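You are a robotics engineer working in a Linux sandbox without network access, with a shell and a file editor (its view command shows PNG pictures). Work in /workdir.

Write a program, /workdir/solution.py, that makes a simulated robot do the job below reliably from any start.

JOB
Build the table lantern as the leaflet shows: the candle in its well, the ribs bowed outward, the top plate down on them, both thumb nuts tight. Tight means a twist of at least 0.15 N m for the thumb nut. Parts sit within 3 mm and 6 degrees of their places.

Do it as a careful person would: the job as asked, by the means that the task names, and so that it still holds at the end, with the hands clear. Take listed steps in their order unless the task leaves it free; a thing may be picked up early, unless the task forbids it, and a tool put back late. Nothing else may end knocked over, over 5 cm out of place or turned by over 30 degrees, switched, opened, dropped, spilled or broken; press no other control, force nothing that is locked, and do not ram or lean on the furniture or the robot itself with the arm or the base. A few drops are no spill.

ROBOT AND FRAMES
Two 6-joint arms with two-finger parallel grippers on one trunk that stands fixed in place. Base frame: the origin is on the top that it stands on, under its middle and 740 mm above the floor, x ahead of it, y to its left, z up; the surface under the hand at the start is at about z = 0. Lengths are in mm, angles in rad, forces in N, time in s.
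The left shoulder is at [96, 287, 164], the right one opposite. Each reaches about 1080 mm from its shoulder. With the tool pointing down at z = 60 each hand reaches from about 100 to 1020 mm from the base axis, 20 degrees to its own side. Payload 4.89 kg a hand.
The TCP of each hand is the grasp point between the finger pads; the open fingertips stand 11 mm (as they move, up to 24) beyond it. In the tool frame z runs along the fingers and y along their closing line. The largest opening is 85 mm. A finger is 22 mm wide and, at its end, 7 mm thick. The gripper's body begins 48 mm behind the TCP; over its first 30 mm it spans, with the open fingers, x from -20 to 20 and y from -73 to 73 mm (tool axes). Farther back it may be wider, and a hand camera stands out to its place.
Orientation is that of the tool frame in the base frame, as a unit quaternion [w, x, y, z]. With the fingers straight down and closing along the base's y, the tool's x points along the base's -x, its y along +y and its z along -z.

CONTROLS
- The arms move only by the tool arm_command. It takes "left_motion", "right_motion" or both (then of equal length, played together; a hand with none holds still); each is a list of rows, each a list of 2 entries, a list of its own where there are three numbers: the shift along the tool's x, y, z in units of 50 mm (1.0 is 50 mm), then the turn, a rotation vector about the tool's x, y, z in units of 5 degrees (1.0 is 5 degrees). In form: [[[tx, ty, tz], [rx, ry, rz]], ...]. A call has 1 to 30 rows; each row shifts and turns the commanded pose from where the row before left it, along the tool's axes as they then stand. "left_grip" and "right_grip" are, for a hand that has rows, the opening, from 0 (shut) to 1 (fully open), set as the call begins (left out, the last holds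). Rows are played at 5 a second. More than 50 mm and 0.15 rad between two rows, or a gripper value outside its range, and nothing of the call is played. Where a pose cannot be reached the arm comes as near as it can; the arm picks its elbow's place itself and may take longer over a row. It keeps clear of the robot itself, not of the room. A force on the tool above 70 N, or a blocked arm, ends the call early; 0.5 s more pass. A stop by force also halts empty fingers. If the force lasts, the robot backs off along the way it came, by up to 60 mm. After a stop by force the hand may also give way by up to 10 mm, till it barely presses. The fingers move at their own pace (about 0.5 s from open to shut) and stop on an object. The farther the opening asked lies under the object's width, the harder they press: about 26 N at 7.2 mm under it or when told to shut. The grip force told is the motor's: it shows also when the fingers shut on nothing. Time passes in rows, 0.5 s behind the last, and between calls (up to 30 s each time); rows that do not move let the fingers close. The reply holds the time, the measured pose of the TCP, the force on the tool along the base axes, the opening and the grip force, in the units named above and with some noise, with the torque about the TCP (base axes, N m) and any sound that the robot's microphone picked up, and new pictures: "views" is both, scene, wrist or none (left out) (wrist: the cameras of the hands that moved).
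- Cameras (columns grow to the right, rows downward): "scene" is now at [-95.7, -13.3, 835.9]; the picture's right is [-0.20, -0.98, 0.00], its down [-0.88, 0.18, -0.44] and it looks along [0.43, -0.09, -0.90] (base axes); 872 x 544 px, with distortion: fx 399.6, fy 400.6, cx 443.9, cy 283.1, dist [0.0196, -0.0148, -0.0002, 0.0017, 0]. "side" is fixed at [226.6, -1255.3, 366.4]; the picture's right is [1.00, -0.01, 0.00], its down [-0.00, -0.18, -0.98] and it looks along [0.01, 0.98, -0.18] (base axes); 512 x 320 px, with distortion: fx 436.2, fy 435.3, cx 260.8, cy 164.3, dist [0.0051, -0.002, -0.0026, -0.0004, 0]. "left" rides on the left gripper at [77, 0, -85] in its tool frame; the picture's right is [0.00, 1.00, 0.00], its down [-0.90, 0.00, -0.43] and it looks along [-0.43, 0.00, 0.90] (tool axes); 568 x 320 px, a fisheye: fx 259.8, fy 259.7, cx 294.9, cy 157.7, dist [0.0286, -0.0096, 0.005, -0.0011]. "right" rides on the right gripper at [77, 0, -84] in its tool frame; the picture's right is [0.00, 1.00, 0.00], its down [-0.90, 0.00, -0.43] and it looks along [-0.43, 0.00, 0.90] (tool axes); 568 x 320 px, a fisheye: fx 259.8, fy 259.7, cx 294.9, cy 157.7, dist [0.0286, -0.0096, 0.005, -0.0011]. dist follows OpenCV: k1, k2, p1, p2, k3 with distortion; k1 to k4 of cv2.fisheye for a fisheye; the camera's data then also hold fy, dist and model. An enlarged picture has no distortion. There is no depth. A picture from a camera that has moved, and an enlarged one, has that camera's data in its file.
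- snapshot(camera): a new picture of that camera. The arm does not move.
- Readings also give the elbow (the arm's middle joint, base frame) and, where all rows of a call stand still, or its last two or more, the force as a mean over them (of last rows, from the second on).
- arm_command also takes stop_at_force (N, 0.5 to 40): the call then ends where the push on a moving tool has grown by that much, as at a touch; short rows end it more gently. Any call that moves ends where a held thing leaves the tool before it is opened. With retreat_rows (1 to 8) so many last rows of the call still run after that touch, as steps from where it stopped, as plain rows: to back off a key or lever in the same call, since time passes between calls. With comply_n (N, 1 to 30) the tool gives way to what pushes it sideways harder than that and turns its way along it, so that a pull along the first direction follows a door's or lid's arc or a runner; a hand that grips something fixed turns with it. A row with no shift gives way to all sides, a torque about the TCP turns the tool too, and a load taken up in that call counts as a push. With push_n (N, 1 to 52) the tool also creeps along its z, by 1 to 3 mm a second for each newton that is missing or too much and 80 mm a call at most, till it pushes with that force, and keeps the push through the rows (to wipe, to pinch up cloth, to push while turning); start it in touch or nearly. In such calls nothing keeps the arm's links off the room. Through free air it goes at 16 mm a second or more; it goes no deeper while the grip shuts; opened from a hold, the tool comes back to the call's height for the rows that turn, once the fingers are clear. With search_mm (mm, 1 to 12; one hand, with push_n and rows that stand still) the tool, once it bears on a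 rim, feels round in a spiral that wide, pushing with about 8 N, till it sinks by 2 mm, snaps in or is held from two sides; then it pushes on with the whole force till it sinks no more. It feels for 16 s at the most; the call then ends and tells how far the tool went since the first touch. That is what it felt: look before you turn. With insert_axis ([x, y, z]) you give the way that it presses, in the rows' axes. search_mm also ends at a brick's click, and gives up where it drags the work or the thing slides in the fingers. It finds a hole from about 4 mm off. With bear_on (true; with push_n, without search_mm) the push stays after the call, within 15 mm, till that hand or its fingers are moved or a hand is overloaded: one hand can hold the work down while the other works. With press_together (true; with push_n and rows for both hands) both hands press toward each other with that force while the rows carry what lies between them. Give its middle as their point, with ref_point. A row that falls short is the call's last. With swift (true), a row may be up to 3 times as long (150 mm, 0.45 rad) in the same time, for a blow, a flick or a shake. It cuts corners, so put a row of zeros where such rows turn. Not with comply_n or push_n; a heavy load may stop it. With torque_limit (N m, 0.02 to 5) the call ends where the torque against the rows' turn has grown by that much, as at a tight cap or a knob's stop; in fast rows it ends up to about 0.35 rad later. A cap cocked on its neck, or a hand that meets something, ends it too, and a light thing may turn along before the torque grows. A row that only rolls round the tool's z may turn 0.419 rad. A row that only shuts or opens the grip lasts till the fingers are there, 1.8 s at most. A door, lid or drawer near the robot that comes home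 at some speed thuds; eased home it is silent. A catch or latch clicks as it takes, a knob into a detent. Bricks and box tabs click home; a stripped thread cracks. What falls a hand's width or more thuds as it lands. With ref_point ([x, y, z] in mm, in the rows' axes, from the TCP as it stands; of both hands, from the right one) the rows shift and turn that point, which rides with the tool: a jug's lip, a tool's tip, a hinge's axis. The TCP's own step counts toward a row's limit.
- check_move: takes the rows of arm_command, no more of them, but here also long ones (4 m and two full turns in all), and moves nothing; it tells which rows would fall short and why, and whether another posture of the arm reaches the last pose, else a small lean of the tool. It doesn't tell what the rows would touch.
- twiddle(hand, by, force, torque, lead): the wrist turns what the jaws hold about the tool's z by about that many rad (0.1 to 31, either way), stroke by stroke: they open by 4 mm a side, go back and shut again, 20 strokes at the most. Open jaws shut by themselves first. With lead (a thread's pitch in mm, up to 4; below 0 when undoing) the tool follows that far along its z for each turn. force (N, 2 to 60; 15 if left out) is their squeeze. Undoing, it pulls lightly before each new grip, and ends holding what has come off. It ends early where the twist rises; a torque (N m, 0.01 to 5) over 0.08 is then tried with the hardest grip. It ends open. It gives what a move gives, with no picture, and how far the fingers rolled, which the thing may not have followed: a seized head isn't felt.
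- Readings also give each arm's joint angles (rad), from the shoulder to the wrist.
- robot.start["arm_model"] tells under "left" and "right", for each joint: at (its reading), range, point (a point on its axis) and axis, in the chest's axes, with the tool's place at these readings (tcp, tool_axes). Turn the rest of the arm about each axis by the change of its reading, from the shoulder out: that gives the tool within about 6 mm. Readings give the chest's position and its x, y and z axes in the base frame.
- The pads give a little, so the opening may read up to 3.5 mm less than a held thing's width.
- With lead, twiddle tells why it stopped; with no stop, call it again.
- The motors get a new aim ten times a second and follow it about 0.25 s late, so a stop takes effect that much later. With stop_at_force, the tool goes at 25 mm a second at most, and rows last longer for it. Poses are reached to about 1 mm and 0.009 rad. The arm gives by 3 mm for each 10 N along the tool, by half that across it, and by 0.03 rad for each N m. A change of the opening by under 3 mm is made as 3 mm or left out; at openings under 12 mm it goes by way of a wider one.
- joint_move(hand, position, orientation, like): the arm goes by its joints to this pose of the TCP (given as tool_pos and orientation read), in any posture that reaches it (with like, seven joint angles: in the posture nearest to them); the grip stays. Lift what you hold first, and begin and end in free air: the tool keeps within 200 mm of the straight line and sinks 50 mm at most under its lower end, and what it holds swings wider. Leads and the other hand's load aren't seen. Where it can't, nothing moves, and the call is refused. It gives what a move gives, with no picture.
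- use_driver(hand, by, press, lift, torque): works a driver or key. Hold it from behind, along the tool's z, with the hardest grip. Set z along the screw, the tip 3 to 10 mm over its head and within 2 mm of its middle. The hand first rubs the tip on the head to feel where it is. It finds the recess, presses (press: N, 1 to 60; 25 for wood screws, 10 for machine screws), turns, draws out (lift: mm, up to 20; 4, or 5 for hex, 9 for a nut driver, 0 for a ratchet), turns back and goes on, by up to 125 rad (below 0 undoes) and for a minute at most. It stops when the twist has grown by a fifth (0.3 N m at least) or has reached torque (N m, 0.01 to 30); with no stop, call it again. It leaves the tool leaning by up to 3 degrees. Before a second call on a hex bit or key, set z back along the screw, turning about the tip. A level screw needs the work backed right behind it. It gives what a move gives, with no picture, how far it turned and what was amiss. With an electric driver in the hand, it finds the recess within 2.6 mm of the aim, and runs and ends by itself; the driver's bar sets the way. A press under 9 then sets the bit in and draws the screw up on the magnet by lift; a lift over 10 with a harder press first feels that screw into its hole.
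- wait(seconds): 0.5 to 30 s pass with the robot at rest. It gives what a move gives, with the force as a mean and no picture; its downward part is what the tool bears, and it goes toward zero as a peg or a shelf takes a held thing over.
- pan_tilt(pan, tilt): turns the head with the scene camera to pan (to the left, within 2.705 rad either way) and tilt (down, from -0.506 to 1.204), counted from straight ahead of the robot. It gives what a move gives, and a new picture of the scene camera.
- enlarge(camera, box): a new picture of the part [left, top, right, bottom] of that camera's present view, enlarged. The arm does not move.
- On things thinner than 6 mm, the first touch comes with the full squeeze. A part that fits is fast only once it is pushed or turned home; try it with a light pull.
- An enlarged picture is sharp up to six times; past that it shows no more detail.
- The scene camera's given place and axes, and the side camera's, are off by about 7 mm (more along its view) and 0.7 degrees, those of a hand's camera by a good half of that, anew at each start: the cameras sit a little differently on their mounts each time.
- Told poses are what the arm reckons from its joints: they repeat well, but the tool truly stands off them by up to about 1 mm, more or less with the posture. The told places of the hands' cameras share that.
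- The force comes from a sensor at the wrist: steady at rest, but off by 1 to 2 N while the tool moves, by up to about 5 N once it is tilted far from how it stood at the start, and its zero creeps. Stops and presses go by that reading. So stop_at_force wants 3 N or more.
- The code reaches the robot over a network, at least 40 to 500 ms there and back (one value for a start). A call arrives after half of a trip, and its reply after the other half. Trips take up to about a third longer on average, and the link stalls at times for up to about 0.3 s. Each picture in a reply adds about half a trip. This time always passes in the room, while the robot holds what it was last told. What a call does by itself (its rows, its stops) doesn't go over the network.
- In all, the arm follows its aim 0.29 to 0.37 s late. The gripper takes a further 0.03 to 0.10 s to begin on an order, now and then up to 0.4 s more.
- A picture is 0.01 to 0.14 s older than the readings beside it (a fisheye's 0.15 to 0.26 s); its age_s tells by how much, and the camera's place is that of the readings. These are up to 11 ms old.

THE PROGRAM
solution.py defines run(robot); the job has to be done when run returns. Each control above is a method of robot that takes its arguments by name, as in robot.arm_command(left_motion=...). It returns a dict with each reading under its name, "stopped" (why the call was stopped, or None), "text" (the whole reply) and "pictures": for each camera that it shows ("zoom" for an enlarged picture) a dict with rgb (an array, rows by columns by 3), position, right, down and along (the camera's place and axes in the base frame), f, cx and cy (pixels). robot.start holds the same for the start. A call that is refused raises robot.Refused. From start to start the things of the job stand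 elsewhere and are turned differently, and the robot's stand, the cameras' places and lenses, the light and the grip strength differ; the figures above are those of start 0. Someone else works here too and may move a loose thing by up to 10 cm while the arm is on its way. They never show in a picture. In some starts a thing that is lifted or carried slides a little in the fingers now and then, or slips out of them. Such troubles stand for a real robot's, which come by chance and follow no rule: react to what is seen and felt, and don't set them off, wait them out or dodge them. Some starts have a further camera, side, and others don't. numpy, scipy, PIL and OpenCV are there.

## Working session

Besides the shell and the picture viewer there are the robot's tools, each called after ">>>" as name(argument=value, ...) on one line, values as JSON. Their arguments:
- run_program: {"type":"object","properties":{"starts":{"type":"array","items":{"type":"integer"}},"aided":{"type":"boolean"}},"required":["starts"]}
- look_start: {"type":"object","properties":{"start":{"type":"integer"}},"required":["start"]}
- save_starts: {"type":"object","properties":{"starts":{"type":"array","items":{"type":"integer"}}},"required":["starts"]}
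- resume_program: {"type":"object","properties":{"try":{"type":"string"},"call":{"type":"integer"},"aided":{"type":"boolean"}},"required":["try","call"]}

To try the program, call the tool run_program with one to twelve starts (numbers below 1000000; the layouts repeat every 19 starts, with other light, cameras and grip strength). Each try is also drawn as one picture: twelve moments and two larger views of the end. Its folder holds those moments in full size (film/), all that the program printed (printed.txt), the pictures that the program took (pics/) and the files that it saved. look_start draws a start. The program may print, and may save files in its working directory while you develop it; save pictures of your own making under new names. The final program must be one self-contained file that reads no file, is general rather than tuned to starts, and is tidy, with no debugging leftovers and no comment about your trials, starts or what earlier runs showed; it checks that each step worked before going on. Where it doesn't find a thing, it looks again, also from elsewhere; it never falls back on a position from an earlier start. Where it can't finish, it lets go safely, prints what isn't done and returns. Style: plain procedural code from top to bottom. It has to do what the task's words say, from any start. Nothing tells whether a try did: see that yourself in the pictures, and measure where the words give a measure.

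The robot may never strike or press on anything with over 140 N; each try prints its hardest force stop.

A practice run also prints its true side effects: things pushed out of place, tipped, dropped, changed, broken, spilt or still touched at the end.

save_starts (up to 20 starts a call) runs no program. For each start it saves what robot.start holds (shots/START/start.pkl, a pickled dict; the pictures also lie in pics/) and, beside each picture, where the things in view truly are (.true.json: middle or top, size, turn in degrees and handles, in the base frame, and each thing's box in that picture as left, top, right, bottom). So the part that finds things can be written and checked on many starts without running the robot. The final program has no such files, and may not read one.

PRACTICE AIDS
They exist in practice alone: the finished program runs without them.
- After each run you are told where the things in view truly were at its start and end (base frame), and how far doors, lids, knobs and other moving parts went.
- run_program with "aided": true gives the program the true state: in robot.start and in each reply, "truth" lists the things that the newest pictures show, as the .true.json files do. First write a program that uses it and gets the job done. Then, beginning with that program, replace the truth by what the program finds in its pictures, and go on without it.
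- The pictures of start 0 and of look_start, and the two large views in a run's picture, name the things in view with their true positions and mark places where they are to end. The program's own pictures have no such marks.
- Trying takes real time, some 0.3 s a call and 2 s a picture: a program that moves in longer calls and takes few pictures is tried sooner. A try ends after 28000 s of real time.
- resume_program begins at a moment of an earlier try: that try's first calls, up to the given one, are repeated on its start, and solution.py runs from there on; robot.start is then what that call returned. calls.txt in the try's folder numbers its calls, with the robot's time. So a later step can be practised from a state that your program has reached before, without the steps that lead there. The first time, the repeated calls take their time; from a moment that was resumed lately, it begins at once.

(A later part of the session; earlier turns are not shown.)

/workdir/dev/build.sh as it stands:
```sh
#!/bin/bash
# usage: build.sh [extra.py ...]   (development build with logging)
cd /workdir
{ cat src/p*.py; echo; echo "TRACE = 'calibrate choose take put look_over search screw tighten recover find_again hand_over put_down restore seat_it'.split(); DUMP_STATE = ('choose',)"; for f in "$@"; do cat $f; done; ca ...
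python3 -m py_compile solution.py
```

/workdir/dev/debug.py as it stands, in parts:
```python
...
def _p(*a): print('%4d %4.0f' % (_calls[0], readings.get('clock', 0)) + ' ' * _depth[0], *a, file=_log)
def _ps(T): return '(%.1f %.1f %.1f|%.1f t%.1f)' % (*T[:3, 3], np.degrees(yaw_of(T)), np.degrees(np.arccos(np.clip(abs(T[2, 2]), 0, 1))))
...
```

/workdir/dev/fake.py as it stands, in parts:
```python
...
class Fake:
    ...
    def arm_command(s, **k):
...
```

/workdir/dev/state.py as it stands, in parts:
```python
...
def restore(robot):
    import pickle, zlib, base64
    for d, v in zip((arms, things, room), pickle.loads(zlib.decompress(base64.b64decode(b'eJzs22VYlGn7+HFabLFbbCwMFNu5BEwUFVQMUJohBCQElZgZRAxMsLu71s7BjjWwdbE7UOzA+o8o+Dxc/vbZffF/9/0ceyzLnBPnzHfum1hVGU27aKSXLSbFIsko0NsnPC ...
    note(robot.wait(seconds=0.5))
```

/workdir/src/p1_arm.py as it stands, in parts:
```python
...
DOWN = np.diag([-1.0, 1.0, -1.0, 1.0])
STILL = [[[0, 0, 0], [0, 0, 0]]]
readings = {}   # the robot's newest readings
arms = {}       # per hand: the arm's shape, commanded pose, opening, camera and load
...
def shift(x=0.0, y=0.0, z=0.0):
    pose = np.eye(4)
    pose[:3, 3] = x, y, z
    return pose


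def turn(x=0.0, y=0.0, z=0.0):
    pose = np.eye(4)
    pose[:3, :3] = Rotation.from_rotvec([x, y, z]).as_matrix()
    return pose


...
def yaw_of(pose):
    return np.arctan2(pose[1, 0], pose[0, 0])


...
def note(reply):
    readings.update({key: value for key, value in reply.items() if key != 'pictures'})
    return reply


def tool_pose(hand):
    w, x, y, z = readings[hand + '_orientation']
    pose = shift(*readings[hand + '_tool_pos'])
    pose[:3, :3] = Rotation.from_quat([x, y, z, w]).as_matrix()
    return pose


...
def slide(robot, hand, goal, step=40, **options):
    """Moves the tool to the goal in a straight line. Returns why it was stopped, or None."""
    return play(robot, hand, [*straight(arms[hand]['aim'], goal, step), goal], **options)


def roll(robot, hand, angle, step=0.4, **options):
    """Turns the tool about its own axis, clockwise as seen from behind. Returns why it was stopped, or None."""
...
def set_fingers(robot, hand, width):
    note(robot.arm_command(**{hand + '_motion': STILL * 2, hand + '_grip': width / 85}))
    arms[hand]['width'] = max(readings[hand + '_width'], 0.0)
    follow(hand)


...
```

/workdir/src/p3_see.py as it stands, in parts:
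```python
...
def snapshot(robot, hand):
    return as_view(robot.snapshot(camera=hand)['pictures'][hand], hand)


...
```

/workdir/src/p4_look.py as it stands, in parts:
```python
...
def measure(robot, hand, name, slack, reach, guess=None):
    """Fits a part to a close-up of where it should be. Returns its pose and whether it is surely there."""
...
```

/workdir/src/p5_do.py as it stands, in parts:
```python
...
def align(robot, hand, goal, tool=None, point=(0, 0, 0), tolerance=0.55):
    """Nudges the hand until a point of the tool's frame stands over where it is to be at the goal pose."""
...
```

```bash
cd /workdir; cut -c1-330 runs/024_start0/log.txt | grep -v "arm_command" | awk '!/nut/ || (++n%3==1)' | head -70
```

```text
 287    0 restore 
 289  558 fit#0 nut 0.83 (288.9 42.1 146.7|-1.7 t1.2) [0.27 0.06 0.47] [-0.03  0.14  0.19]
 292  565 gripped (288.5 42.2 173.4|13.0 t0.4) F [0.7, 0.9, -1.2] T [-0.01, 0.04, 0.0] w 25.2 roll -2.519 
 293  572 turned (288.9 42.1 172.8|73.2 t0.1) F [-1.5, -1.9, 6.4] T [-0.04, 0.02, 0.05] w 25.2 roll 2.714 
 295  574 fit#3 nut 0.80 (289.0 42.4 146.3|178.7 t0.2) [ 0.04  0.11 -0.14] [-0.01  0.05  0.52]
 298  582 gripped (289.0 42.1 169.7|12.9 t0.3) F [0.6, 0.2, -0.4] T [-0.01, 0.03, 0.01] w 25.2 roll -2.517 
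 299  587 turned (289.0 42.2 168.8|73.0 t0.2) F [-0.6, -0.1, 5.0] T [-0.04, 0.03, 0.03] w 25.2 roll 2.717 
 301  589 fit#6 nut 0.78 (289.1 42.3 145.5|178.7 t0.1) [0.08 0.3  2.99] [-0.01  0.04  0.74]
 304  598 gripped (289.2 42.7 169.4|12.9 t0.5) F [0.2, -0.2, 0.5] T [0.02, -0.01, 0.01] w 25.2 roll -2.517 
 305  604 turned (289.2 42.3 168.7|72.9 t0.2) F [-0.6, -0.5, 4.3] T [-0.06, -0.01, 0.02] w 25.2 roll 2.716 
 307  606 fit#9 nut 0.77 (289.2 42.3 144.8|178.5 t0.2) [0.11 0.38 2.51] [0.   0.05 0.53]
 310  614 gripped (289.1 42.6 169.4|12.7 t0.2) F [0.4, -0.6, -0.6] T [0.11, 0.01, 0.02] w 25.2 roll -2.515 
 311  620 turned (289.4 42.7 168.6|128.6 t0.0) F [0.3, 0.0, 0.5] T [0.01, 0.02, -0.01] w 25.2 roll 1.745 stopped in row 18 (right hand): the torque grew by the amount asked; the commanded pose is now the measured one
 315  628 tighten (289.5 43.0 167.4|-60.7 t0.3) F [-2.4, -3.8, 20.0] T [-0.15, 0.2, 0.13] w 25.2 roll -1.234 
 316  630 tighten (289.6 43.2 167.3|-70.4 t0.4) F [-2.5, -3.8, 19.3] T [-0.15, 0.13, 0.11] w 25.2 roll -1.065 
 317  632 tighten (289.6 43.1 167.3|-80.5 t0.3) F [-2.2, -0.9, 21.4] T [-0.11, 0.13, 0.14] w 25.2 roll -0.89 
 318  634 tighten (289.8 43.1 167.3|-90.6 t0.3) F [-1.8, -1.0, 20.9] T [-0.12, 0.19, 0.13] w 25.2 roll -0.712 
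 319  634 fit#12 top 0.75 (241.0 19.8 138.1|26.3 t0.3) [-1.46  0.66 -0.22] [ 0.04  0.02 -0.82]
 320  637 tighten (289.9 43.1 167.3|-100.6 t0.2) F [-1.9, -0.7, 18.9] T [-0.06, 0.11, 0.14] w 25.2 roll -0.539 
 321  639 tighten (289.8 43.0 167.3|-110.4 t0.2) F [-2.1, 0.1, 17.8] T [-0.15, 0.05, 0.35] w 25.5 roll -0.368 
 322  641 tighten (289.8 42.9 167.3|-120.7 t0.1) F [-2.0, -3.3, 19.1] T [-0.14, 0.18, 0.24] w 25.5 roll -0.19 
 323  643 tighten (289.9 43.3 167.3|-130.6 t0.0) F [1.3, -0.4, 18.6] T [-0.15, 0.16, 0.21] w 25.2 roll -0.016 
 324  643 fit#13 top 0.78 (240.9 22.0 138.1|24.6 t0.3) [-0.57  2.65 -0.25] [ 0.01  0.07 -2.51]
 325  646 tighten (289.8 43.2 167.3|-140.2 t0.1) F [-2.7, 0.0, 20.2] T [-0.16, 0.06, 0.31] w 25.5 roll 0.154 
 326  648 tighten (289.9 43.3 167.3|-150.5 t0.2) F [-1.5, -1.1, 20.6] T [-0.08, 0.12, 0.19] w 25.5 roll 0.335 
 327  650 tighten (290.0 43.5 167.3|-160.7 t0.2) F [0.9, -0.8, 18.9] T [-0.19, 0.08, 0.21] w 25.2 roll 0.511 
 328  652 tighten (290.3 43.6 167.2|-170.4 t0.3) F [1.5, -1.1, 20.7] T [-0.25, 0.1, 0.31] w 25.5 roll 0.681 
 329  652 fit#14 top 0.81 (241.0 22.2 138.0|24.4 t0.3) [-0.33  2.79 -0.38] [-0.01  0.07 -2.78]
 330  655 tighten (290.4 43.6 167.2|179.4 t0.2) F [0.9, -0.3, 17.7] T [-0.17, 0.03, 0.23] w 25.5 roll 0.859 
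 331  657 tighten (290.6 43.5 167.2|169.4 t0.4) F [0.9, -0.9, 19.2] T [-0.12, 0.08, 0.24] w 25.2 roll 1.035 
 332  659 tighten (291.0 43.2 167.4|159.9 t0.5) F [4.3, -1.4, 18.3] T [-0.11, 0.18, 0.31] w 25.5 roll 1.203 
 333  661 tighten (291.3 42.8 167.2|149.6 t0.5) F [2.6, -4.5, 21.0] T [-0.24, 0.11, 0.25] w 25.5 roll 1.381 
 334  661 fit#15 top 0.87 (240.0 22.7 138.0|23.6 t0.2) [-1.02  3.68 -0.38] [ 0.05 -0.   -3.49]
 335  664 tighten (290.9 42.7 167.2|139.4 t0.4) F [2.9, -4.0, 18.3] T [-0.25, 0.19, 0.23] w 25.2 roll 1.557 
 336  666 tighten (290.4 43.1 167.4|129.8 t0.3) F [0.6, -0.9, 18.4] T [-0.17, 0.14, 0.38] w 25.2 roll 1.724 
 337  668 tighten (290.4 42.4 167.3|119.6 t0.2) F [1.2, -4.1, 18.6] T [-0.27, 0.28, 0.33] w 25.5 roll 1.899 
 338  670 tighten (289.9 42.2 167.2|109.4 t0.4) F [-3.2, -4.5, 21.5] T [-0.12, 0.11, 0.13] w 26.1 roll 2.079 
 339  670 fit#16 top 0.06 (242.4 24.4 138.2|26.9 t0.3) [ 1.95  4.16 -0.08] [ 0.   -0.   -0.23]
 340  673 tighten (289.3 42.7 167.2|99.5 t0.3) F [-2.5, -3.9, 18.9] T [-0.08, 0.2, 0.14] w 26.1 roll 2.251 
 341  675 tighten (289.0 43.3 167.3|89.4 t0.2) F [-2.4, -4.5, 19.2] T [0.0, 0.17, 0.18] w 26.1 roll 2.429 
 342  677 tighten (288.7 43.4 167.3|79.4 t0.2) F [-2.6, 0.2, 19.6] T [-0.19, 0.08, 0.13] w 25.5 roll 2.602 
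 343  680 tighten (288.8 43.5 167.3|69.5 t0.2) F [-2.4, -0.4, 18.8] T [-0.07, 0.03, 0.2] w 24.9 roll 2.777 
 344  680 fit#17 top 0.08 (243.9 19.5 138.3|30.0 t0.3) [ 1.   -0.95 -0.  ] [0.   0.   2.89]
 345  682 tighten (289.8 43.5 167.6|59.5 t0.2) F [0.6, -0.2, 20.8] T [-0.16, 0.11, 0.35] w 25.2 roll 2.95 
 346  684 tighten (290.3 43.7 167.6|53.4 t0.3) F [-1.9, 2.5, 20.8] T [-0.08, 0.07, 0.23] w 25.2 roll 3.056 
 347  685 tighten (290.3 43.6 167.3|53.3 t0.3) F [-1.8, 2.4, 20.4] T [-0.09, 0.07, 0.2] w 25.2 roll 3.056 
 348  686 tighten (290.3 43.5 167.3|53.3 t0.3) F [-1.6, 2.4, 20.6] T [-0.11, 0.06, 0.17] w 25.2 roll 3.058 
 349  686 fit#18 top 0.05 (241.8 19.5 138.3|22.4 t0.3) [-0.84  0.06 -0.07] [-0.01 -0.01 -4.7 ]
 349  686 end; real 374 cpu 2
```

```bash
cd /workdir; cat > dev/x2.py <<'EOF'

def say(hand, tag, robot=None):
    extra = ''
    if robot:
        t = robot.snapshot(camera=hand)['truth']
        extra = [(x['name'][:5], x['yaw'], x['centre'][2]) for x in t if x['name'] == 'top plate' or (x['name'] == 'thumb nut' and x['centre'][2] > 100)]
    _p(tag, _ps(tool_pose(hand)), 'F', readings[hand + '_ft_force'], 'T', readings[hand + '_wrist_torque'], 'w', readings[hand + '_width'], readings[hand + '_gripper_force'], extra, (readings.get('stopped') or '')[:60])
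def regrip(robot, hand, name):
    arm = arms[hand]
    now = readings[hand + '_joint angles'][-1]
    pose, sure = measure(robot, hand, name, [1, 1, 3, 0.01, 0.01, 0.2], 2, tool_pose(hand) @ arm['hold'])
    say(hand, 'open')
    roll(robot, hand, np.round((-2.7 - now) / (np.pi / 6)) * np.pi / 6)
    say(hand, 'back')
    goal = shift(*pose[:3, 3]) @ shift(z=27.5) @ turn(z=yaw_of(arm['aim']) + np.pi) @ DOWN
    slide(robot, hand, goal)
    align(robot, hand, goal)
    set_fingers(robot, hand, 0)
    say(hand, 'gripped', robot)
def run(robot):
    restore(robot)
    hand, name = 'right', 'nut 1'
    arm = arms[hand]; arm['load'] = None
    for stroke in range(6):
        regrip(robot, hand, name)
        stopped = roll(robot, hand, np.radians(300), 0.25, push_n=6, torque_limit=0.1)
        say(hand, 'turned', robot)
        set_fingers(robot, hand, 38)
        if stopped:
            break
    regrip(robot, hand, name)
    for k in range(12):
        note(robot.arm_command(**{hand + '_motion': [[[0, 0, 0], [0, 0, 1.0]]] * 2 + STILL * 5}, push_n=20))
        say(hand, 'tighten', robot)
        if 'crack' in readings['text']: _p(readings['text']); break
    _p(readings['text'])
EOF
dev/build.sh dev/state.py dev/x2.py
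```

```text
(no output)
```

>>> resume_program(try="021_start0", call=287, aided=true)

```text
start 0: the program ran to its end; ended at 671 s after 63 calls; force stops 0; side effects: ln top is still touched; ln nut1 is still touched; picture: runs/025_start0/film.png
truly, at the start (base frame, mm): lantern base middle [242.0, 20.0, 78.0], turned -153.0 degrees; electric candle middle [393.0, 296.0, 35.0], turned 33.0 degrees; lantern rib middle [270.0, 226.0, 75.0], turned 90.0 degrees; lantern rib middle [315.0, 226.0, 75.0], turned 90.0 degrees; lantern rib middle [360.0, 226.0, 75.0], turned 90.0 degrees; lantern rib middle [270.0, -127.0, 75.0], turned -90.0 degrees; lantern rib middle [315.0, -127.0, 75.0], turned -90.0 degrees; lantern rib middle [360.0, -127.0, 75.0], turned -90.0 degrees; top plate middle [242.0, -310.0, 24.0], turned 177.0 degrees; thumb nut middle [170.0, 161.0, 8.0], turned -126.0 degrees; thumb nut middle [184.0, 228.0, 8.0], turned -90.0 degrees; leaflet middle [543.0, -7.0, 133.0], turned -87.0 degrees
truly, at the end (base frame, mm): lantern base middle [238.0, 33.0, 78.0], turned -163.0 degrees; electric candle middle [239.0, 33.0, 41.0], turned 65.0 degrees; lantern rib middle [185.0, 45.0, 75.0], turned 167.0 degrees; lantern rib middle [276.0, 73.0, 75.0], turned 47.0 degrees; lantern rib middle [222.0, 85.0, 75.0], turned 106.0 degrees; lantern rib middle [254.0, -19.0, 75.0], turned -73.0 degrees; lantern rib middle [201.0, -7.0, 75.0], turned -133.0 degrees; lantern rib middle [291.0, 21.0, 75.0], turned -13.0 degrees; top plate middle [238.0, 34.0, 162.0], turned 17.0 degrees; thumb nut middle [170.0, 161.0, 8.0], turned -126.0 degrees; thumb nut middle [290.0, 49.0, 151.0], turned -37.0 degrees; leaflet middle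 [543.0, -7.0, 133.0], turned -87.0 degrees
```

```bash
cd /workdir; cut -c1-230 runs/025_start0/log.txt | grep -v "arm_command\|^left\|chest\|head" | awk '!/fit#.* nut/ || (++n%3==1)' | head -70
```

```text
 287    0 restore 
 289  558 fit#0 nut 0.83 (288.9 42.1 146.7|-1.7 t1.2) [0.27 0.06 0.47] [-0.03  0.14  0.19]
 289  558 open (288.3 42.3 172.6|-106.9 t1.2) F [0.4, 0.3, -0.3] T [-0.05, 0.07, 0.0] w 38.4 0.1  
 290  562 back (288.4 42.4 172.5|12.9 t1.0) F [0.8, 0.4, -0.4] T [-0.04, 0.11, 0.01] w 38.4 0.1  
 294  566 gripped (288.7 42.6 174.2|13.3 t0.2) F [1.3, 0.4, -0.5] T [-0.02, 0.09, 0.01] w 25.2 26.5 [('top p', 27.0, 162.0), ('thumb', 89.0, 154.0)] 
 296  573 turned (288.8 42.8 173.5|73.2 t0.3) F [-0.4, -0.7, 4.9] T [-0.08, 0.09, 0.04] w 25.2 25.8 [('top p', 27.0, 162.0), ('thumb', 149.0, 153.0)] 
 298  576 fit#3 nut 0.79 (288.8 42.7 146.3|178.8 t0.2) [ 0.12  0.37 -0.84] [-0.06  0.03  0.57]
 298  576 open (288.8 42.8 173.5|73.2 t0.3) F [0.2, 0.2, -0.3] T [-0.02, 0.05, 0.0] w 38.4 0.0  
 299  581 back (289.3 42.2 170.9|13.0 t0.3) F [0.7, 0.1, -0.4] T [0.0, 0.1, -0.01] w 38.4 0.0  
 302  584 gripped (289.4 43.1 173.9|12.9 t0.3) F [0.7, -1.0, -0.8] T [-0.01, 0.01, 0.03] w 25.2 25.9 [('top p', 27.0, 162.0), ('thumb', 149.0, 153.0)] 
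 304  590 turned (288.8 43.8 173.0|73.1 t0.0) F [-0.1, 0.3, 6.4] T [0.04, 0.11, 0.03] w 25.2 25.9 [('top p', 27.0, 162.0), ('thumb', -151.0, 153.0)] 
 306  593 fit#6 nut 0.78 (288.8 43.6 145.7|178.9 t0.1) [ 0.15  0.63 -0.94] [-0.08  0.06  0.78]
 306  593 open (288.8 43.8 173.0|73.1 t0.0) F [0.3, -0.7, 0.0] T [0.12, 0.04, 0.0] w 38.4 0.1  
 307  598 back (289.1 43.0 169.7|13.1 t0.6) F [0.3, 0.1, -0.8] T [-0.02, 0.03, 0.03] w 38.4 0.1  
 310  601 gripped (288.8 43.1 173.6|13.0 t0.5) F [0.7, 0.0, 0.0] T [-0.01, 0.01, 0.0] w 25.2 25.6 [('top p', 27.0, 162.0), ('thumb', -151.0, 153.0)] 
 312  607 turned (288.5 43.6 172.8|72.8 t0.2) F [-1.5, -2.1, 5.9] T [-0.05, 0.05, 0.04] w 25.2 25.5 [('top p', 27.0, 162.0), ('thumb', -91.0, 152.0)] 
 314  610 fit#9 nut 0.76 (288.6 43.8 144.8|178.5 t0.2) [ 0.03  0.09 -1.59] [-0.03  0.02  0.69]
 314  610 open (288.5 43.6 172.8|72.8 t0.2) F [0.0, -0.3, -1.1] T [0.04, -0.02, 0.01] w 38.4 0.1  
 315  614 back (288.4 43.8 170.1|12.9 t0.4) F [0.8, -0.4, -0.4] T [0.05, 0.13, 0.01] w 38.4 0.1  
 318  618 gripped (288.5 43.7 173.0|12.7 t0.4) F [0.7, -0.2, -0.5] T [-0.01, 0.06, 0.0] w 25.2 25.5 [('top p', 27.0, 162.0), ('thumb', -92.0, 152.0)] 
 320  624 turned (289.0 43.5 172.2|122.0 t0.1) F [0.3, -0.2, -0.4] T [0.03, 0.06, -0.02] w 25.2 25.6 [('top p', 27.0, 162.0), ('thumb', 18.0, 151.0)] stopped in row 19 (right hand): the torque grew by the amoun
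 322  626 fit#12 nut 0.80 (288.9 43.7 144.3|-131.8 t0.1) [ 0.08  0.13 -1.55] [-0.05  0.03  0.77]
 322  626 open (289.0 43.5 172.2|122.4 t0.1) F [-0.1, 0.0, -0.8] T [-0.01, -0.01, 0.01] w 38.4 0.0  
 323  630 back (288.8 43.6 171.9|32.5 t0.3) F [-0.1, -0.1, -0.3] T [0.01, -0.01, 0.01] w 38.4 0.1  
 326  634 gripped (289.5 43.7 172.0|32.4 t0.3) F [-1.5, 0.3, 0.3] T [0.08, -0.04, -0.01] w 25.2 25.6 [('top p', 27.0, 162.0), ('thumb', 18.0, 151.0)] 
 328  637 tighten (290.2 43.9 167.4|22.7 t0.2) F [-0.1, -1.1, 19.6] T [-0.13, 0.06, 0.09] w 25.2 25.8 [('top p', 27.0, 162.0), ('thumb', 10.0, 151.0)] 
 330  640 tighten (290.3 43.8 167.4|12.7 t0.1) F [0.0, -1.0, 20.6] T [-0.17, 0.14, 0.1] w 25.2 25.4 [('top p', 26.0, 162.0), ('thumb', 0.0, 151.0)] 
 332  643 tighten (290.3 43.7 167.4|2.9 t0.2) F [0.3, -0.5, 18.2] T [-0.16, 0.19, 0.12] w 25.2 25.6 [('top p', 26.0, 162.0), ('thumb', -10.0, 151.0)] 
 334  646 tighten (290.4 43.8 167.3|-7.0 t0.2) F [-0.5, -4.4, 19.2] T [-0.13, 0.14, 0.18] w 25.2 25.8 [('top p', 26.0, 162.0), ('thumb', -20.0, 151.0)] 
 336  649 tighten (290.9 43.6 167.3|-16.9 t0.3) F [1.3, -5.3, 21.1] T [-0.14, 0.07, 0.27] w 25.5 25.3 [('top p', 26.0, 162.0), ('thumb', -21.0, 151.0)] 
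 338  652 tighten (290.8 43.5 167.3|-26.8 t0.3) F [1.6, -5.4, 19.0] T [-0.08, 0.04, 0.19] w 25.5 25.5 [('top p', 26.0, 162.0), ('thumb', -20.0, 151.0)] 
 340  656 tighten (290.5 43.7 167.3|-36.9 t0.3) F [-1.5, -4.6, 21.0] T [-0.15, 0.07, 0.27] w 25.2 25.8 [('top p', 25.0, 162.0), ('thumb', -21.0, 151.0)] 
 342  658 tighten (290.6 43.7 167.3|-46.7 t0.2) F [-0.9, -5.2, 21.9] T [-0.12, 0.18, 0.26] w 25.5 25.7 [('top p', 25.0, 162.0), ('thumb', -22.0, 151.0)] 
 344  662 tighten (290.5 43.4 167.3|-57.0 t0.2) F [-1.1, -4.8, 21.4] T [-0.16, 0.14, 0.23] w 26.1 25.0 [('top p', 24.0, 162.0), ('thumb', -28.0, 151.0)] 
 346  664 tighten (290.1 43.8 167.3|-67.3 t0.2) F [-1.7, -4.6, 19.0] T [-0.08, 0.05, 0.13] w 25.5 26.4 [('top p', 24.0, 162.0), ('thumb', -28.0, 151.0)] 
 348  668 tighten (290.0 43.8 167.3|-76.8 t0.2) F [-0.6, -1.4, 18.6] T [-0.07, 0.11, 0.22] w 25.2 26.0 [('top p', 22.0, 162.0), ('thumb', -31.0, 151.0)] 
 350  671 tighten (290.7 44.2 167.3|-86.5 t0.2) F [0.2, -1.8, 20.8] T [-0.05, 0.16, 0.39] w 25.2 25.8 [('top p', 17.0, 162.0), ('thumb', -37.0, 151.0)] 
 350  671 clock: 670.7
right_tool_pos: [290.7, 44.2, 167.3]
right_orientation: [0.001, 0.728, -0.685, -0.001]
right_ft_force: [0.2, -1.8, 20.8]
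right_mean force: [0.01, -1.92, 20.0]
right_wrist_torque: [-0.05, 0.16, 0.39]
right_width: 25.2
right_gripper_force: 25.8
right_joint angles: [0.848, 0.12, 0.0, 1.918, 2.037, 1.569, -0.784]
right_elbow: [88.0, -376.9, 586.0]
right joints allow a turn about the tool's z of: [3.84, -2.269]
 350  671 end; real 333 cpu 2
```

```bash
cd /workdir; ls; ls src dev runs | head -100; wc -l src/*.py
```

```text
__pycache__
dev
pics
runs
shots
solution.py
src
start0
tmp
dev:
build.sh
debug.py
e1.py
e2.py
e3.py
e4.py
e5.py
e6.py
e7.py
e8.py
e9.py
fake.py
fit0.py
fits.py
geo1.py
geo2.py
geo3.py
lg.sh
lib0.py
mkstate.py
mont.py
off.py
rect.py
state.py
t_maps.py
x1.py
x2.py

runs:
002_start0
003_start0
004_start0
005_start0
006_start0
007_start0
008_start0
008_start1
008_start11
008_start12
008_start19
008_start20
008_start22
008_start3
008_start5
008_start7
008_start8
008_start9
009_start0
010_start1
010_start10
010_start12
010_start13
010_start14
010_start17
010_start18
010_start2
010_start4
010_start6
011_start12
011_start14
012_start0
013_start0
014_start0
015_start0
016_start0
017_start0
018_start0
019_start0
020_start0
021_start0
022_start0
023_start0
024_start0
025_start0

src:
p1_arm.py
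p2_parts.py
p3_see.py
p4_look.py
p5_do.py
  415 src/p1_arm.py
  109 src/p2_parts.py
  309 src/p3_see.py
  242 src/p4_look.py
  135 src/p5_do.py
 1210 total
```

```bash
cd /workdir; cat src/p1_arm.py
```

```text
"""Builds the table lantern: candle, six ribs, top plate, two thumb nuts.

Lengths are in mm and angles in rad. A pose is a 4 x 4 matrix in the base frame.
"""
import cv2
import numpy as np
from scipy.spatial.distance import cdist
from scipy.spatial.transform import Rotation

HANDS = ('left', 'right')
OTHER = {'left': 'right', 'right': 'left'}
DOWN = np.diag([-1.0, 1.0, -1.0, 1.0])
STILL = [[[0, 0, 0], [0, 0, 0]]]

readings = {}   # the robot's newest readings
arms = {}       # per hand: the arm's shape, commanded pose, opening, camera and load
things = {}     # per part: its kind and its pose, as last seen
room = {}       # the walls and whatever else stays put
dice = np.random.default_rng(0)


class Trouble(Exception):
    """A step did not go as it should."""


# ---------------------------------------------------------------- poses

def shift(x=0.0, y=0.0, z=0.0):
    pose = np.eye(4)
    pose[:3, 3] = x, y, z
    return pose


def turn(x=0.0, y=0.0, z=0.0):
    pose = np.eye(4)
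    pose[:3, :3] = Rotation.from_rotvec([x, y, z]).as_matrix()
    return pose


def above(pose, height):
    return shift(z=height) @ pose


def inverse(pose):
    return np.linalg.inv(pose)


def apply(pose, points):
    return np.asarray(points) @ pose[:3, :3].T + pose[:3, 3]


def unit(vectors):
    return vectors / (np.linalg.norm(vectors, axis=-1, keepdims=True) + 1e-12)


def rotvec(pose):
    return Rotation.from_matrix(pose[..., :3, :3]).as_rotvec()


def yaw_of(pose):
    return np.arctan2(pose[1, 0], pose[0, 0])


def apart(a, b):
    """Distance and angle between two poses."""
    return np.linalg.norm(a[:3, 3] - b[:3, 3]), np.linalg.norm(rotvec(inverse(a) @ b))


def straight(a, b, step):
    """Poses from a (left out) to b along a line, at most step apart."""
    distance, angle = apart(a, b)
    count = max(1, int(np.ceil(max(distance / step, angle / min(0.14, step / 150)))))
    spin, way = rotvec(inverse(a) @ b), b[:3, 3] - a[:3, 3]
    return [shift(*way * k / count) @ a @ turn(*spin * k / count) for k in range(1, count + 1)]


# ---------------------------------------------------------------- the arms' shape

def arm_shape(start, hand):
    """Link lengths and joint ranges, from the robot's own model."""
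    model = start['arm_model'][hand]
    points, axes = np.array(model['point']), np.array(model['axis'])
    in_plane = points - np.outer((points - points[0]) @ axes[1], axes[1])
    return dict(foot=points[0] + start['chest position'], side=np.sign(axes[0][2]),
                upper=np.linalg.norm(in_plane[3] - in_plane[1]),
                fore=np.linalg.norm(in_plane[4] - in_plane[3]),
                offset=(points[5] - points[0]) @ axes[1],
                wrist=abs((points[6] - points[5]) @ axes[5]),
                tool=abs((model['tcp'] - points[5]) @ axes[6]),
                range=np.delete(np.array(model['range']), 2, 0))


def joints_for(hand, poses):
    """The six joint angles for each pose; NaN where it is out of reach."""
    arm = arms[hand]
    poses = np.reshape(poses, (-1, 4, 4))
    x, z = poses[:, :3, 0], poses[:, :3, 2]
    wrist = poses[:, :3, 3] - arm['tool'] * z - arm['foot']
    with np.errstate(invalid='ignore'):
        heading = np.arctan2(wrist[:, 1], wrist[:, 0]) - np.arcsin(arm['offset'] / np.hypot(*wrist[:, :2].T))
        ahead = np.c_[np.cos(heading), np.sin(heading), 0 * heading]
        across = np.cross([0, 0, 1.0], ahead)
        link = unit(np.cross(z, across))
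        reach = wrist - arm['wrist'] * link
        out, up = (reach * ahead).sum(1), reach[:, 2]
        elbow = np.arccos((out**2 + up**2 - arm['upper']**2 - arm['fore']**2) / (2 * arm['upper'] * arm['fore']))
    lean = np.arctan2(out, up) - np.arctan2(arm['fore'] * np.sin(elbow), arm['upper'] + arm['fore'] * np.cos(elbow))
    pitch = lean + elbow + np.arctan2(link[:, 2], (link * ahead).sum(1))
    swing = np.arccos(arm['side'] * (z * across).sum(1))
    roll = np.arctan2(-(x * np.cross(z, link)).sum(1), -(x * link).sum(1))
    return np.c_[arm['side'] * heading, lean, elbow, pitch, swing, arm['side'] * roll]


def posture(hand, joints):
    """The tool's poses and the arm's links (end, end, radius) at these joint angles."""
    arm = arms[hand]
    heading, lean, elbow, pitch, swing, roll = np.reshape(joints, (-1, 6)).T[..., None]
    side, up = arm['side'], np.array([0, 0, 1.0])
    ahead = np.hstack([np.cos(heading), side * np.sin(heading), 0 * heading])
    inward = side * np.cross(up, ahead)
    foot = arm['foot'] + 0 * ahead
    bend = foot + arm['upper'] * (np.sin(lean) * ahead + np.cos(lean) * up)
    end = bend + arm['fore'] * (np.sin(lean + elbow) * ahead + np.cos(lean + elbow) * up)
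    link = np.cos(lean + elbow - pitch) * ahead - np.sin(lean + elbow - pitch) * up
    z = np.cos(swing) * inward + side * np.sin(swing) * np.cross(inward, link)
    x = -np.cos(roll) * link - side * np.sin(roll) * np.cross(z, link)
    knuckle = end + abs(arm['offset']) * inward
    wrist = knuckle + arm['wrist'] * link
    poses = np.tile(np.eye(4), (len(z), 1, 1))
    poses[:, :3] = np.stack([x, np.cross(z, x), z, wrist + arm['tool'] * z], axis=2)
    links = [(foot - 130 * up, foot + 15 * up, 76), (foot, foot + 160 * inward, 68),
             (foot + 138 * inward, bend + 138 * inward, 60), (bend + 160 * inward, bend, 66),
             (bend + 7 * inward, end + 7 * inward, 52), (end - 20 * inward, knuckle, 48),
             (knuckle - 30 * link, wrist, 48), (wrist - 30 * z, wrist + (arm['tool'] - 165) * z, 44)]
    return poses, links


def finger_tip(width):
    """How far the fingertips stand beyond the TCP at this opening."""
    return np.sqrt(57.5**2 - (width / 2 - 5.7)**2) - 33.0


def hand_boxes(width):
    """The fingers (8), knuckles (6), body and camera (4) as boxes (low corner, high corner) in the tool frame."""
    face, tip = width / 2, finger_tip(width)
    knee = tip - 44.5
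    finger = np.array([[[-11, face, knee + 5], [11, face + 7, tip]],
                       [[-7.5, face, knee], [7.5, face + 13.5, tip - 6]],
                       [[-14.5, face, knee - 13], [14.5, face + 20, knee + 4]],
                       [[-14, face, knee - 13], [14, face + 32, knee - 1]],
                       [[-14, 0, knee - 28], [14, face / 2 + 52, knee - 13]],
                       [[-14, 0, -95], [14, face / 4 + 64, knee - 28]],
                       [[-19.5, 0, -90], [19.5, max(face + 14, 20), knee - 8]]])
    mirrored = np.sort(finger * [1, -1, 1], axis=1)
    body = [[[-58, -18, -170], [38, 18, -77]], [[-29, -29, -170], [29, 29, -85]], [[-18, -41, -170], [18, 41, -85]],
            [[30, -20, -115], [100, 20, -76]]]
    return np.vstack([finger[:4], mirrored[:4], finger[4:], mirrored[4:], body])


# ---------------------------------------------------------------- keeping clear

def beads(a, b, radius, step):
    """Balls (x, y, z, radius) strung from a to b."""
    count = int(np.linalg.norm(np.subtract(b, a)) / step) + 2
    return np.c_[np.linspace(a, b, count), np.full(count, radius)]


def placed(pose, balls):
    return np.c_[apply(pose, balls[:, :3]), balls[:, 3]]


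def arm_balls(hand, joints, width=85.0):
    """An arm with its hand and its load, as balls."""
    poses, links = posture(hand, joints)
    balls = [beads(a[0], b[0], radius + 15, 30) for a, b, radius in links]
    palm = [beads([0, -45, -65], [0, 45, -65], 42, 30), beads([0, 0, -110], [0, 0, -140], 58, 30), beads([0, 0, -95], [78, 0, -95], 40, 30),
            beads([0, -width / 2, 10], [0, -width / 2 - 15, -30], 24, 15),
            beads([0, width / 2, 10], [0, width / 2 + 15, -30], 24, 15)]
    return np.vstack(balls + [placed(poses[0], np.vstack(palm))])


def obstacles(hand, skip=(), other_arm=True):
    """All that this hand's arm has to keep clear of, as balls."""
    balls = list(room['fixed'].values())
    balls += [placed(thing['pose'], BALLS[thing['kind']]) for name, thing in things.items()
              if name not in skip and name != arms[hand]['load']]
    other = OTHER[hand]
    if other_arm:
        balls.append(arm_balls(other, joints_for(other, arms[other]['aim']), arms[other]['width']))
    else:
        balls.append(beads(arms[other]['foot'] - [0, 0, 130], arms[other]['foot'] + [0, 0, 15], 90, 30))
    return np.vstack(balls)


def link_gap(a, b, points):
    """Distances from points (n or 1, m, 3) to the segments from a to b (n, 3)."""
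    way, to = (b - a)[:, None], points - a[:, None]
    along = np.clip((to * way).sum(2) / (way * way).sum(2), 0, 1)
    return np.linalg.norm(to - along[..., None] * way, axis=2)


def clearance(hand, joints, balls, width, load=None):
    """For each posture, the room that the hand, its load (balls in the tool frame) and the arm have to spare."""
    joints = np.reshape(joints, (-1, 6))
    low, high = arms[hand]['range'].T
    valid = ((joints > low + 0.05) & (joints < high - 0.05)).all(1) & (joints[:, 2] > 0.3) & (abs(joints[:, 4] - np.pi / 2) < 1.25)
    result = np.full(len(joints), -1000.0)
    if not valid.any():
        return result
    poses, links = posture(hand, joints[valid])
    boxes = hand_boxes(width)
    corners = np.array([[box[i, 0], box[j, 1], box[k, 2], 0] for box in boxes for i, j, k in np.ndindex(2, 2, 2)])
    outer = corners if load is None else np.vstack([corners, load])
    points = outer[:, :3] @ poses[:, :3, :3].transpose(0, 2, 1) + poses[:, None, :3, 3]
    gaps = [8 * (points[..., 2] - outer[:, 3] - room['floor']).min(1), (room['walls'] - points[..., :2]).min((1, 2)) - 15]
    for index, (a, b, radius) in enumerate(links):
        if index > 0:
            gaps.append((link_gap(a, b, balls[None, :, :3]) - balls[:, 3]).min(1) - radius - 5)
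            gaps.append((room['walls'] - np.maximum(a, b)[:, :2]).min(1) - radius - 10)
            gaps.append(np.minimum(a, b)[:, 2] - radius - 10)
        if index < 5:
            gaps.append((link_gap(a, b, points) - outer[:, 3]).min(1) - radius - 15)
        if index < 3:
            gaps += [link_gap(a, b, np.stack([c, d], 1)).min(1) - radius - size - 10 for c, d, size in links[5:]]
    gaps = np.min(gaps, axis=0)
    for index, pose in enumerate(poses):
        near = placed(inverse(pose), balls)
        near = near[np.linalg.norm(near[:, :3], axis=1) - near[:, 3] < 190]
        if len(near):
            outside = np.maximum(boxes[:, None, 0] - near[:, :3], near[:, :3] - boxes[:, None, 1])
            distance = np.linalg.norm(np.maximum(outside, 0), axis=2) + np.minimum(outside.max(2), 0)
            gaps[index] = min(gaps[index], (distance - near[:, 3]).min())
            if load is not None:
                distance = np.linalg.norm(load[:, None, :3] - near[:, :3], axis=2)
                gaps[index] = min(gaps[index], (distance - near[:, 3] - load[:, 3:]).min())
    result[valid] = gaps
    return result


def load_balls(hand):
    """What the hand carries, as balls in the tool frame, with room for it to slide down in the fingers."""
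    name = arms[hand]['load']
    if name is None:
        return None
    balls = placed(arms[hand]['hold'], BALLS[things[name]['kind']][::2])
    return np.vstack([balls, balls[1::2] + [*arms[hand]['aim'][2, :3] * -25, 0]])


def sweep(hand, joints, step):
    """Postures along straight joint moves through these, the tool going at most step (or a row's turn) between them."""
    postures = []
    for a, b in zip(joints, joints[1:]):
        fine = np.linspace(a, b, 60)
        poses = posture(hand, fine)[0]
        lengths = np.linalg.norm(np.diff(poses[:, :3, 3], axis=0), axis=1) / step
        angles = np.linalg.norm(rotvec(inverse(poses[:-1]) @ poses[1:]), axis=1) / 0.14
        gone = np.r_[0, np.cumsum(np.maximum(np.maximum(lengths, angles), abs(b - a).max() / 59 / 0.2) + 1e-9)]
        shares = np.interp(np.linspace(0, gone[-1], int(gone[-1]) + 2), gone, np.linspace(0, 1, 60))
        postures += [a + share * (b - a) for share in shares[1:]]
    return np.array(postures)


def find_route(hand, goal, balls):
    """Postures that lead from where the arm is to the goal pose without touching anything, or None."""
    arm = arms[hand]
    width, load = arm['width'], load_balls(hand)
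    ends = joints_for(hand, [arm['aim'], goal])
    spare = clearance(hand, ends, balls, width, load)
    if spare[1] < 0:
        return None
    needed = min(12.0, spare.min() - 1)
    known = {}

    def free(a, b):
        key = (a.tobytes(), b.tobytes())
        if key not in known:
            postures = sweep(hand, [a, b], 15) if np.isfinite(a + b).all() else None
            known[key] = postures is not None and all(
                clearance(hand, postures[k::4], balls, width, load).min(initial=needed) >= needed for k in (2, 0, 1, 3))
        return known[key]

    def raised(pose, height):
        return shift(z=max(0, height - pose[2, 3])) @ pose

    routes = [[ends[0], *joints_for(hand, [raised(arm['aim'], height), raised(goal, height)]), ends[1]]
              for height in (0, 120, 200, 260, 330, 400, 480)]
    for route in routes:
        if all(free(a, b) for a, b in zip(route, route[1:])):
            return route
    exits = [[route[k] for route in routes if free(ends[k - 1], route[k])] for k in (1, 2)]
    for attempt in range(300 if all(exits) else 0):
        first, last = (options[dice.integers(len(options))] for options in exits)
        via = first + dice.random() * (last - first) + dice.normal(size=6) * [0.5, 0.4, 0.5, 0, 0, 0.5]
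        via[3] = via[1] + via[2] + (first + last)[1:4] @ [-0.5, -0.5, 0.5]
        if clearance(hand, via, balls, width, load)[0] >= needed and free(first, via) and free(via, last):
            return [ends[0], first, via, last, ends[1]]
    return None


# ---------------------------------------------------------------- moving

def note(reply):
    readings.update({key: value for key, value in reply.items() if key != 'pictures'})
    return reply


def tool_pose(hand):
    w, x, y, z = readings[hand + '_orientation']
    pose = shift(*readings[hand + '_tool_pos'])
    pose[:3, :3] = Rotation.from_quat([x, y, z, w]).as_matrix()
    return pose


def follow(hand):
    """Corrects the commanded pose from the readings where the arm has ended up off it."""
    aim, told = arms[hand]['aim'], tool_pose(hand)
    distance, angle = apart(aim, told)
    if distance > 1.5:
        aim[:3, 3] = told[:3, 3]
    if angle > 0.012:
        aim[:3, :3] = told[:3, :3]


def play(robot, hand, poses, **options):
    """Leads the tool through the poses. Returns why it was stopped, or None."""
    arm = arms[hand]
    whole = np.array([arm['aim'], *poses])
    for first in range(0, len(poses), 30):
        chain = whole[first:first + 31]
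        steps = inverse(chain[:-1]) @ chain[1:]
        rows = [[(step[:3, 3] / 50).tolist(), (np.degrees(rotvec(step)) / 5).tolist()] for step in steps]
        reply = note(robot.arm_command(**{hand + '_motion': rows}, **options))
        arm['aim'] = chain[-1].copy()
        follow(hand)
        if arm['load'] and 'left the tool' in (reply['stopped'] or ''):
            raise Trouble(f'the {arm["load"]} has slipped out of the fingers')
        if reply['stopped']:
            return reply['stopped']
    return None


def slide(robot, hand, goal, step=40, **options):
    """Moves the tool to the goal in a straight line. Returns why it was stopped, or None."""
    return play(robot, hand, [*straight(arms[hand]['aim'], goal, step), goal], **options)


def roll(robot, hand, angle, step=0.4, **options):
    """Turns the tool about its own axis, clockwise as seen from behind. Returns why it was stopped, or None."""
    count = int(np.ceil(abs(angle) / step))
    rows = [[[0, 0, 0], [0, 0, np.degrees(angle / count) / 5]]] * count
    reply = note(robot.arm_command(**{hand + '_motion': rows + STILL}, **options))
    arms[hand]['aim'] = arms[hand]['aim'] @ turn(z=angle)
    follow(hand)
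    return reply['stopped']


def set_fingers(robot, hand, width):
    note(robot.arm_command(**{hand + '_motion': STILL * 2, hand + '_grip': width / 85}))
    arms[hand]['width'] = max(readings[hand + '_width'], 0.0)
    follow(hand)


def travel(robot, hand, goal):
    """Takes the tool to the goal pose by a free way."""
    route = find_route(hand, goal, obstacles(hand))
    if route is None:
        raise Trouble(f'the {hand} arm has no free way')
    legs = [posture(hand, sweep(hand, [a, b], 45))[0] for a, b in zip(route, route[1:]) if abs(a - b).max() > 1e-6]
    stopped = play(robot, hand, [pose for leg in legs for pose in (*leg, leg[-1])])
    distance, angle = apart(tool_pose(hand), goal)
    if stopped or distance > 8 or angle > 0.03:
        raise Trouble(f'the {hand} arm did not get there: {stopped}')


def make_room(robot, hand, poses):
    """Parks the other arm, if it is where this one needs to be for these poses."""
    other = OTHER[hand]
    joints = joints_for(hand, [arms[hand]['aim'], *poses])
    needed = np.vstack([arm_balls(hand, posture) for posture in [*joints, *np.linspace(joints[0], joints[1], 5)[1:-1]]])

    def gap(joints):
        balls = arm_balls(other, joints)
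        return (cdist(balls[:, :3], needed[:, :3]) - balls[:, 3:] - needed[:, 3]).min()

    now = joints_for(other, arms[other]['aim'])[0]
    if gap(now) > 40:
        return
    parks = np.array([[heading, lean, elbow, lean + elbow, np.pi / 2, np.clip(now[5], -1.5, 1.5)]
                      for heading in np.arange(-2.0, 2.01, 0.2)
                      for lean, elbow in ((0.1, 1.3), (0.05, 0.8), (-0.25, 1.5), (-0.3, 0.9), (-0.6, 1.5), (0.4, 0.5))])
    balls = obstacles(other)
    parks = parks[clearance(other, parks, balls, arms[other]['width'], load_balls(other)) > 10]
    merits = np.array([min(gap(park), 90) - 15 * abs(park - now)[:3].sum() for park in parks])
    for index in np.argsort(-merits)[:6]:
        goal = posture(other, parks[index])[0][0]
        if gap(parks[index]) > gap(now) and find_route(other, goal, balls) is not None:
            return travel(robot, other, goal)


def go(robot, hand, goal, later=()):
    make_room(robot, hand, [goal, *later])
    travel(robot, hand, goal)


def room_at(hand, poses, width, skip=(), load=None):
    """The least clearance at these tool poses, given that the other arm can make way."""
    return clearance(hand, joints_for(hand, poses), obstacles(hand, skip, other_arm=False), width, load).min()


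def effort(hand, pose):
    """How far the arm's joints are from this pose."""
    joints = joints_for(hand, [arms[hand]['aim'], pose])
    return np.nan_to_num(abs(joints[1] - joints[0]) @ [2, 1, 1, 0, 1, 0.5], nan=100)
```

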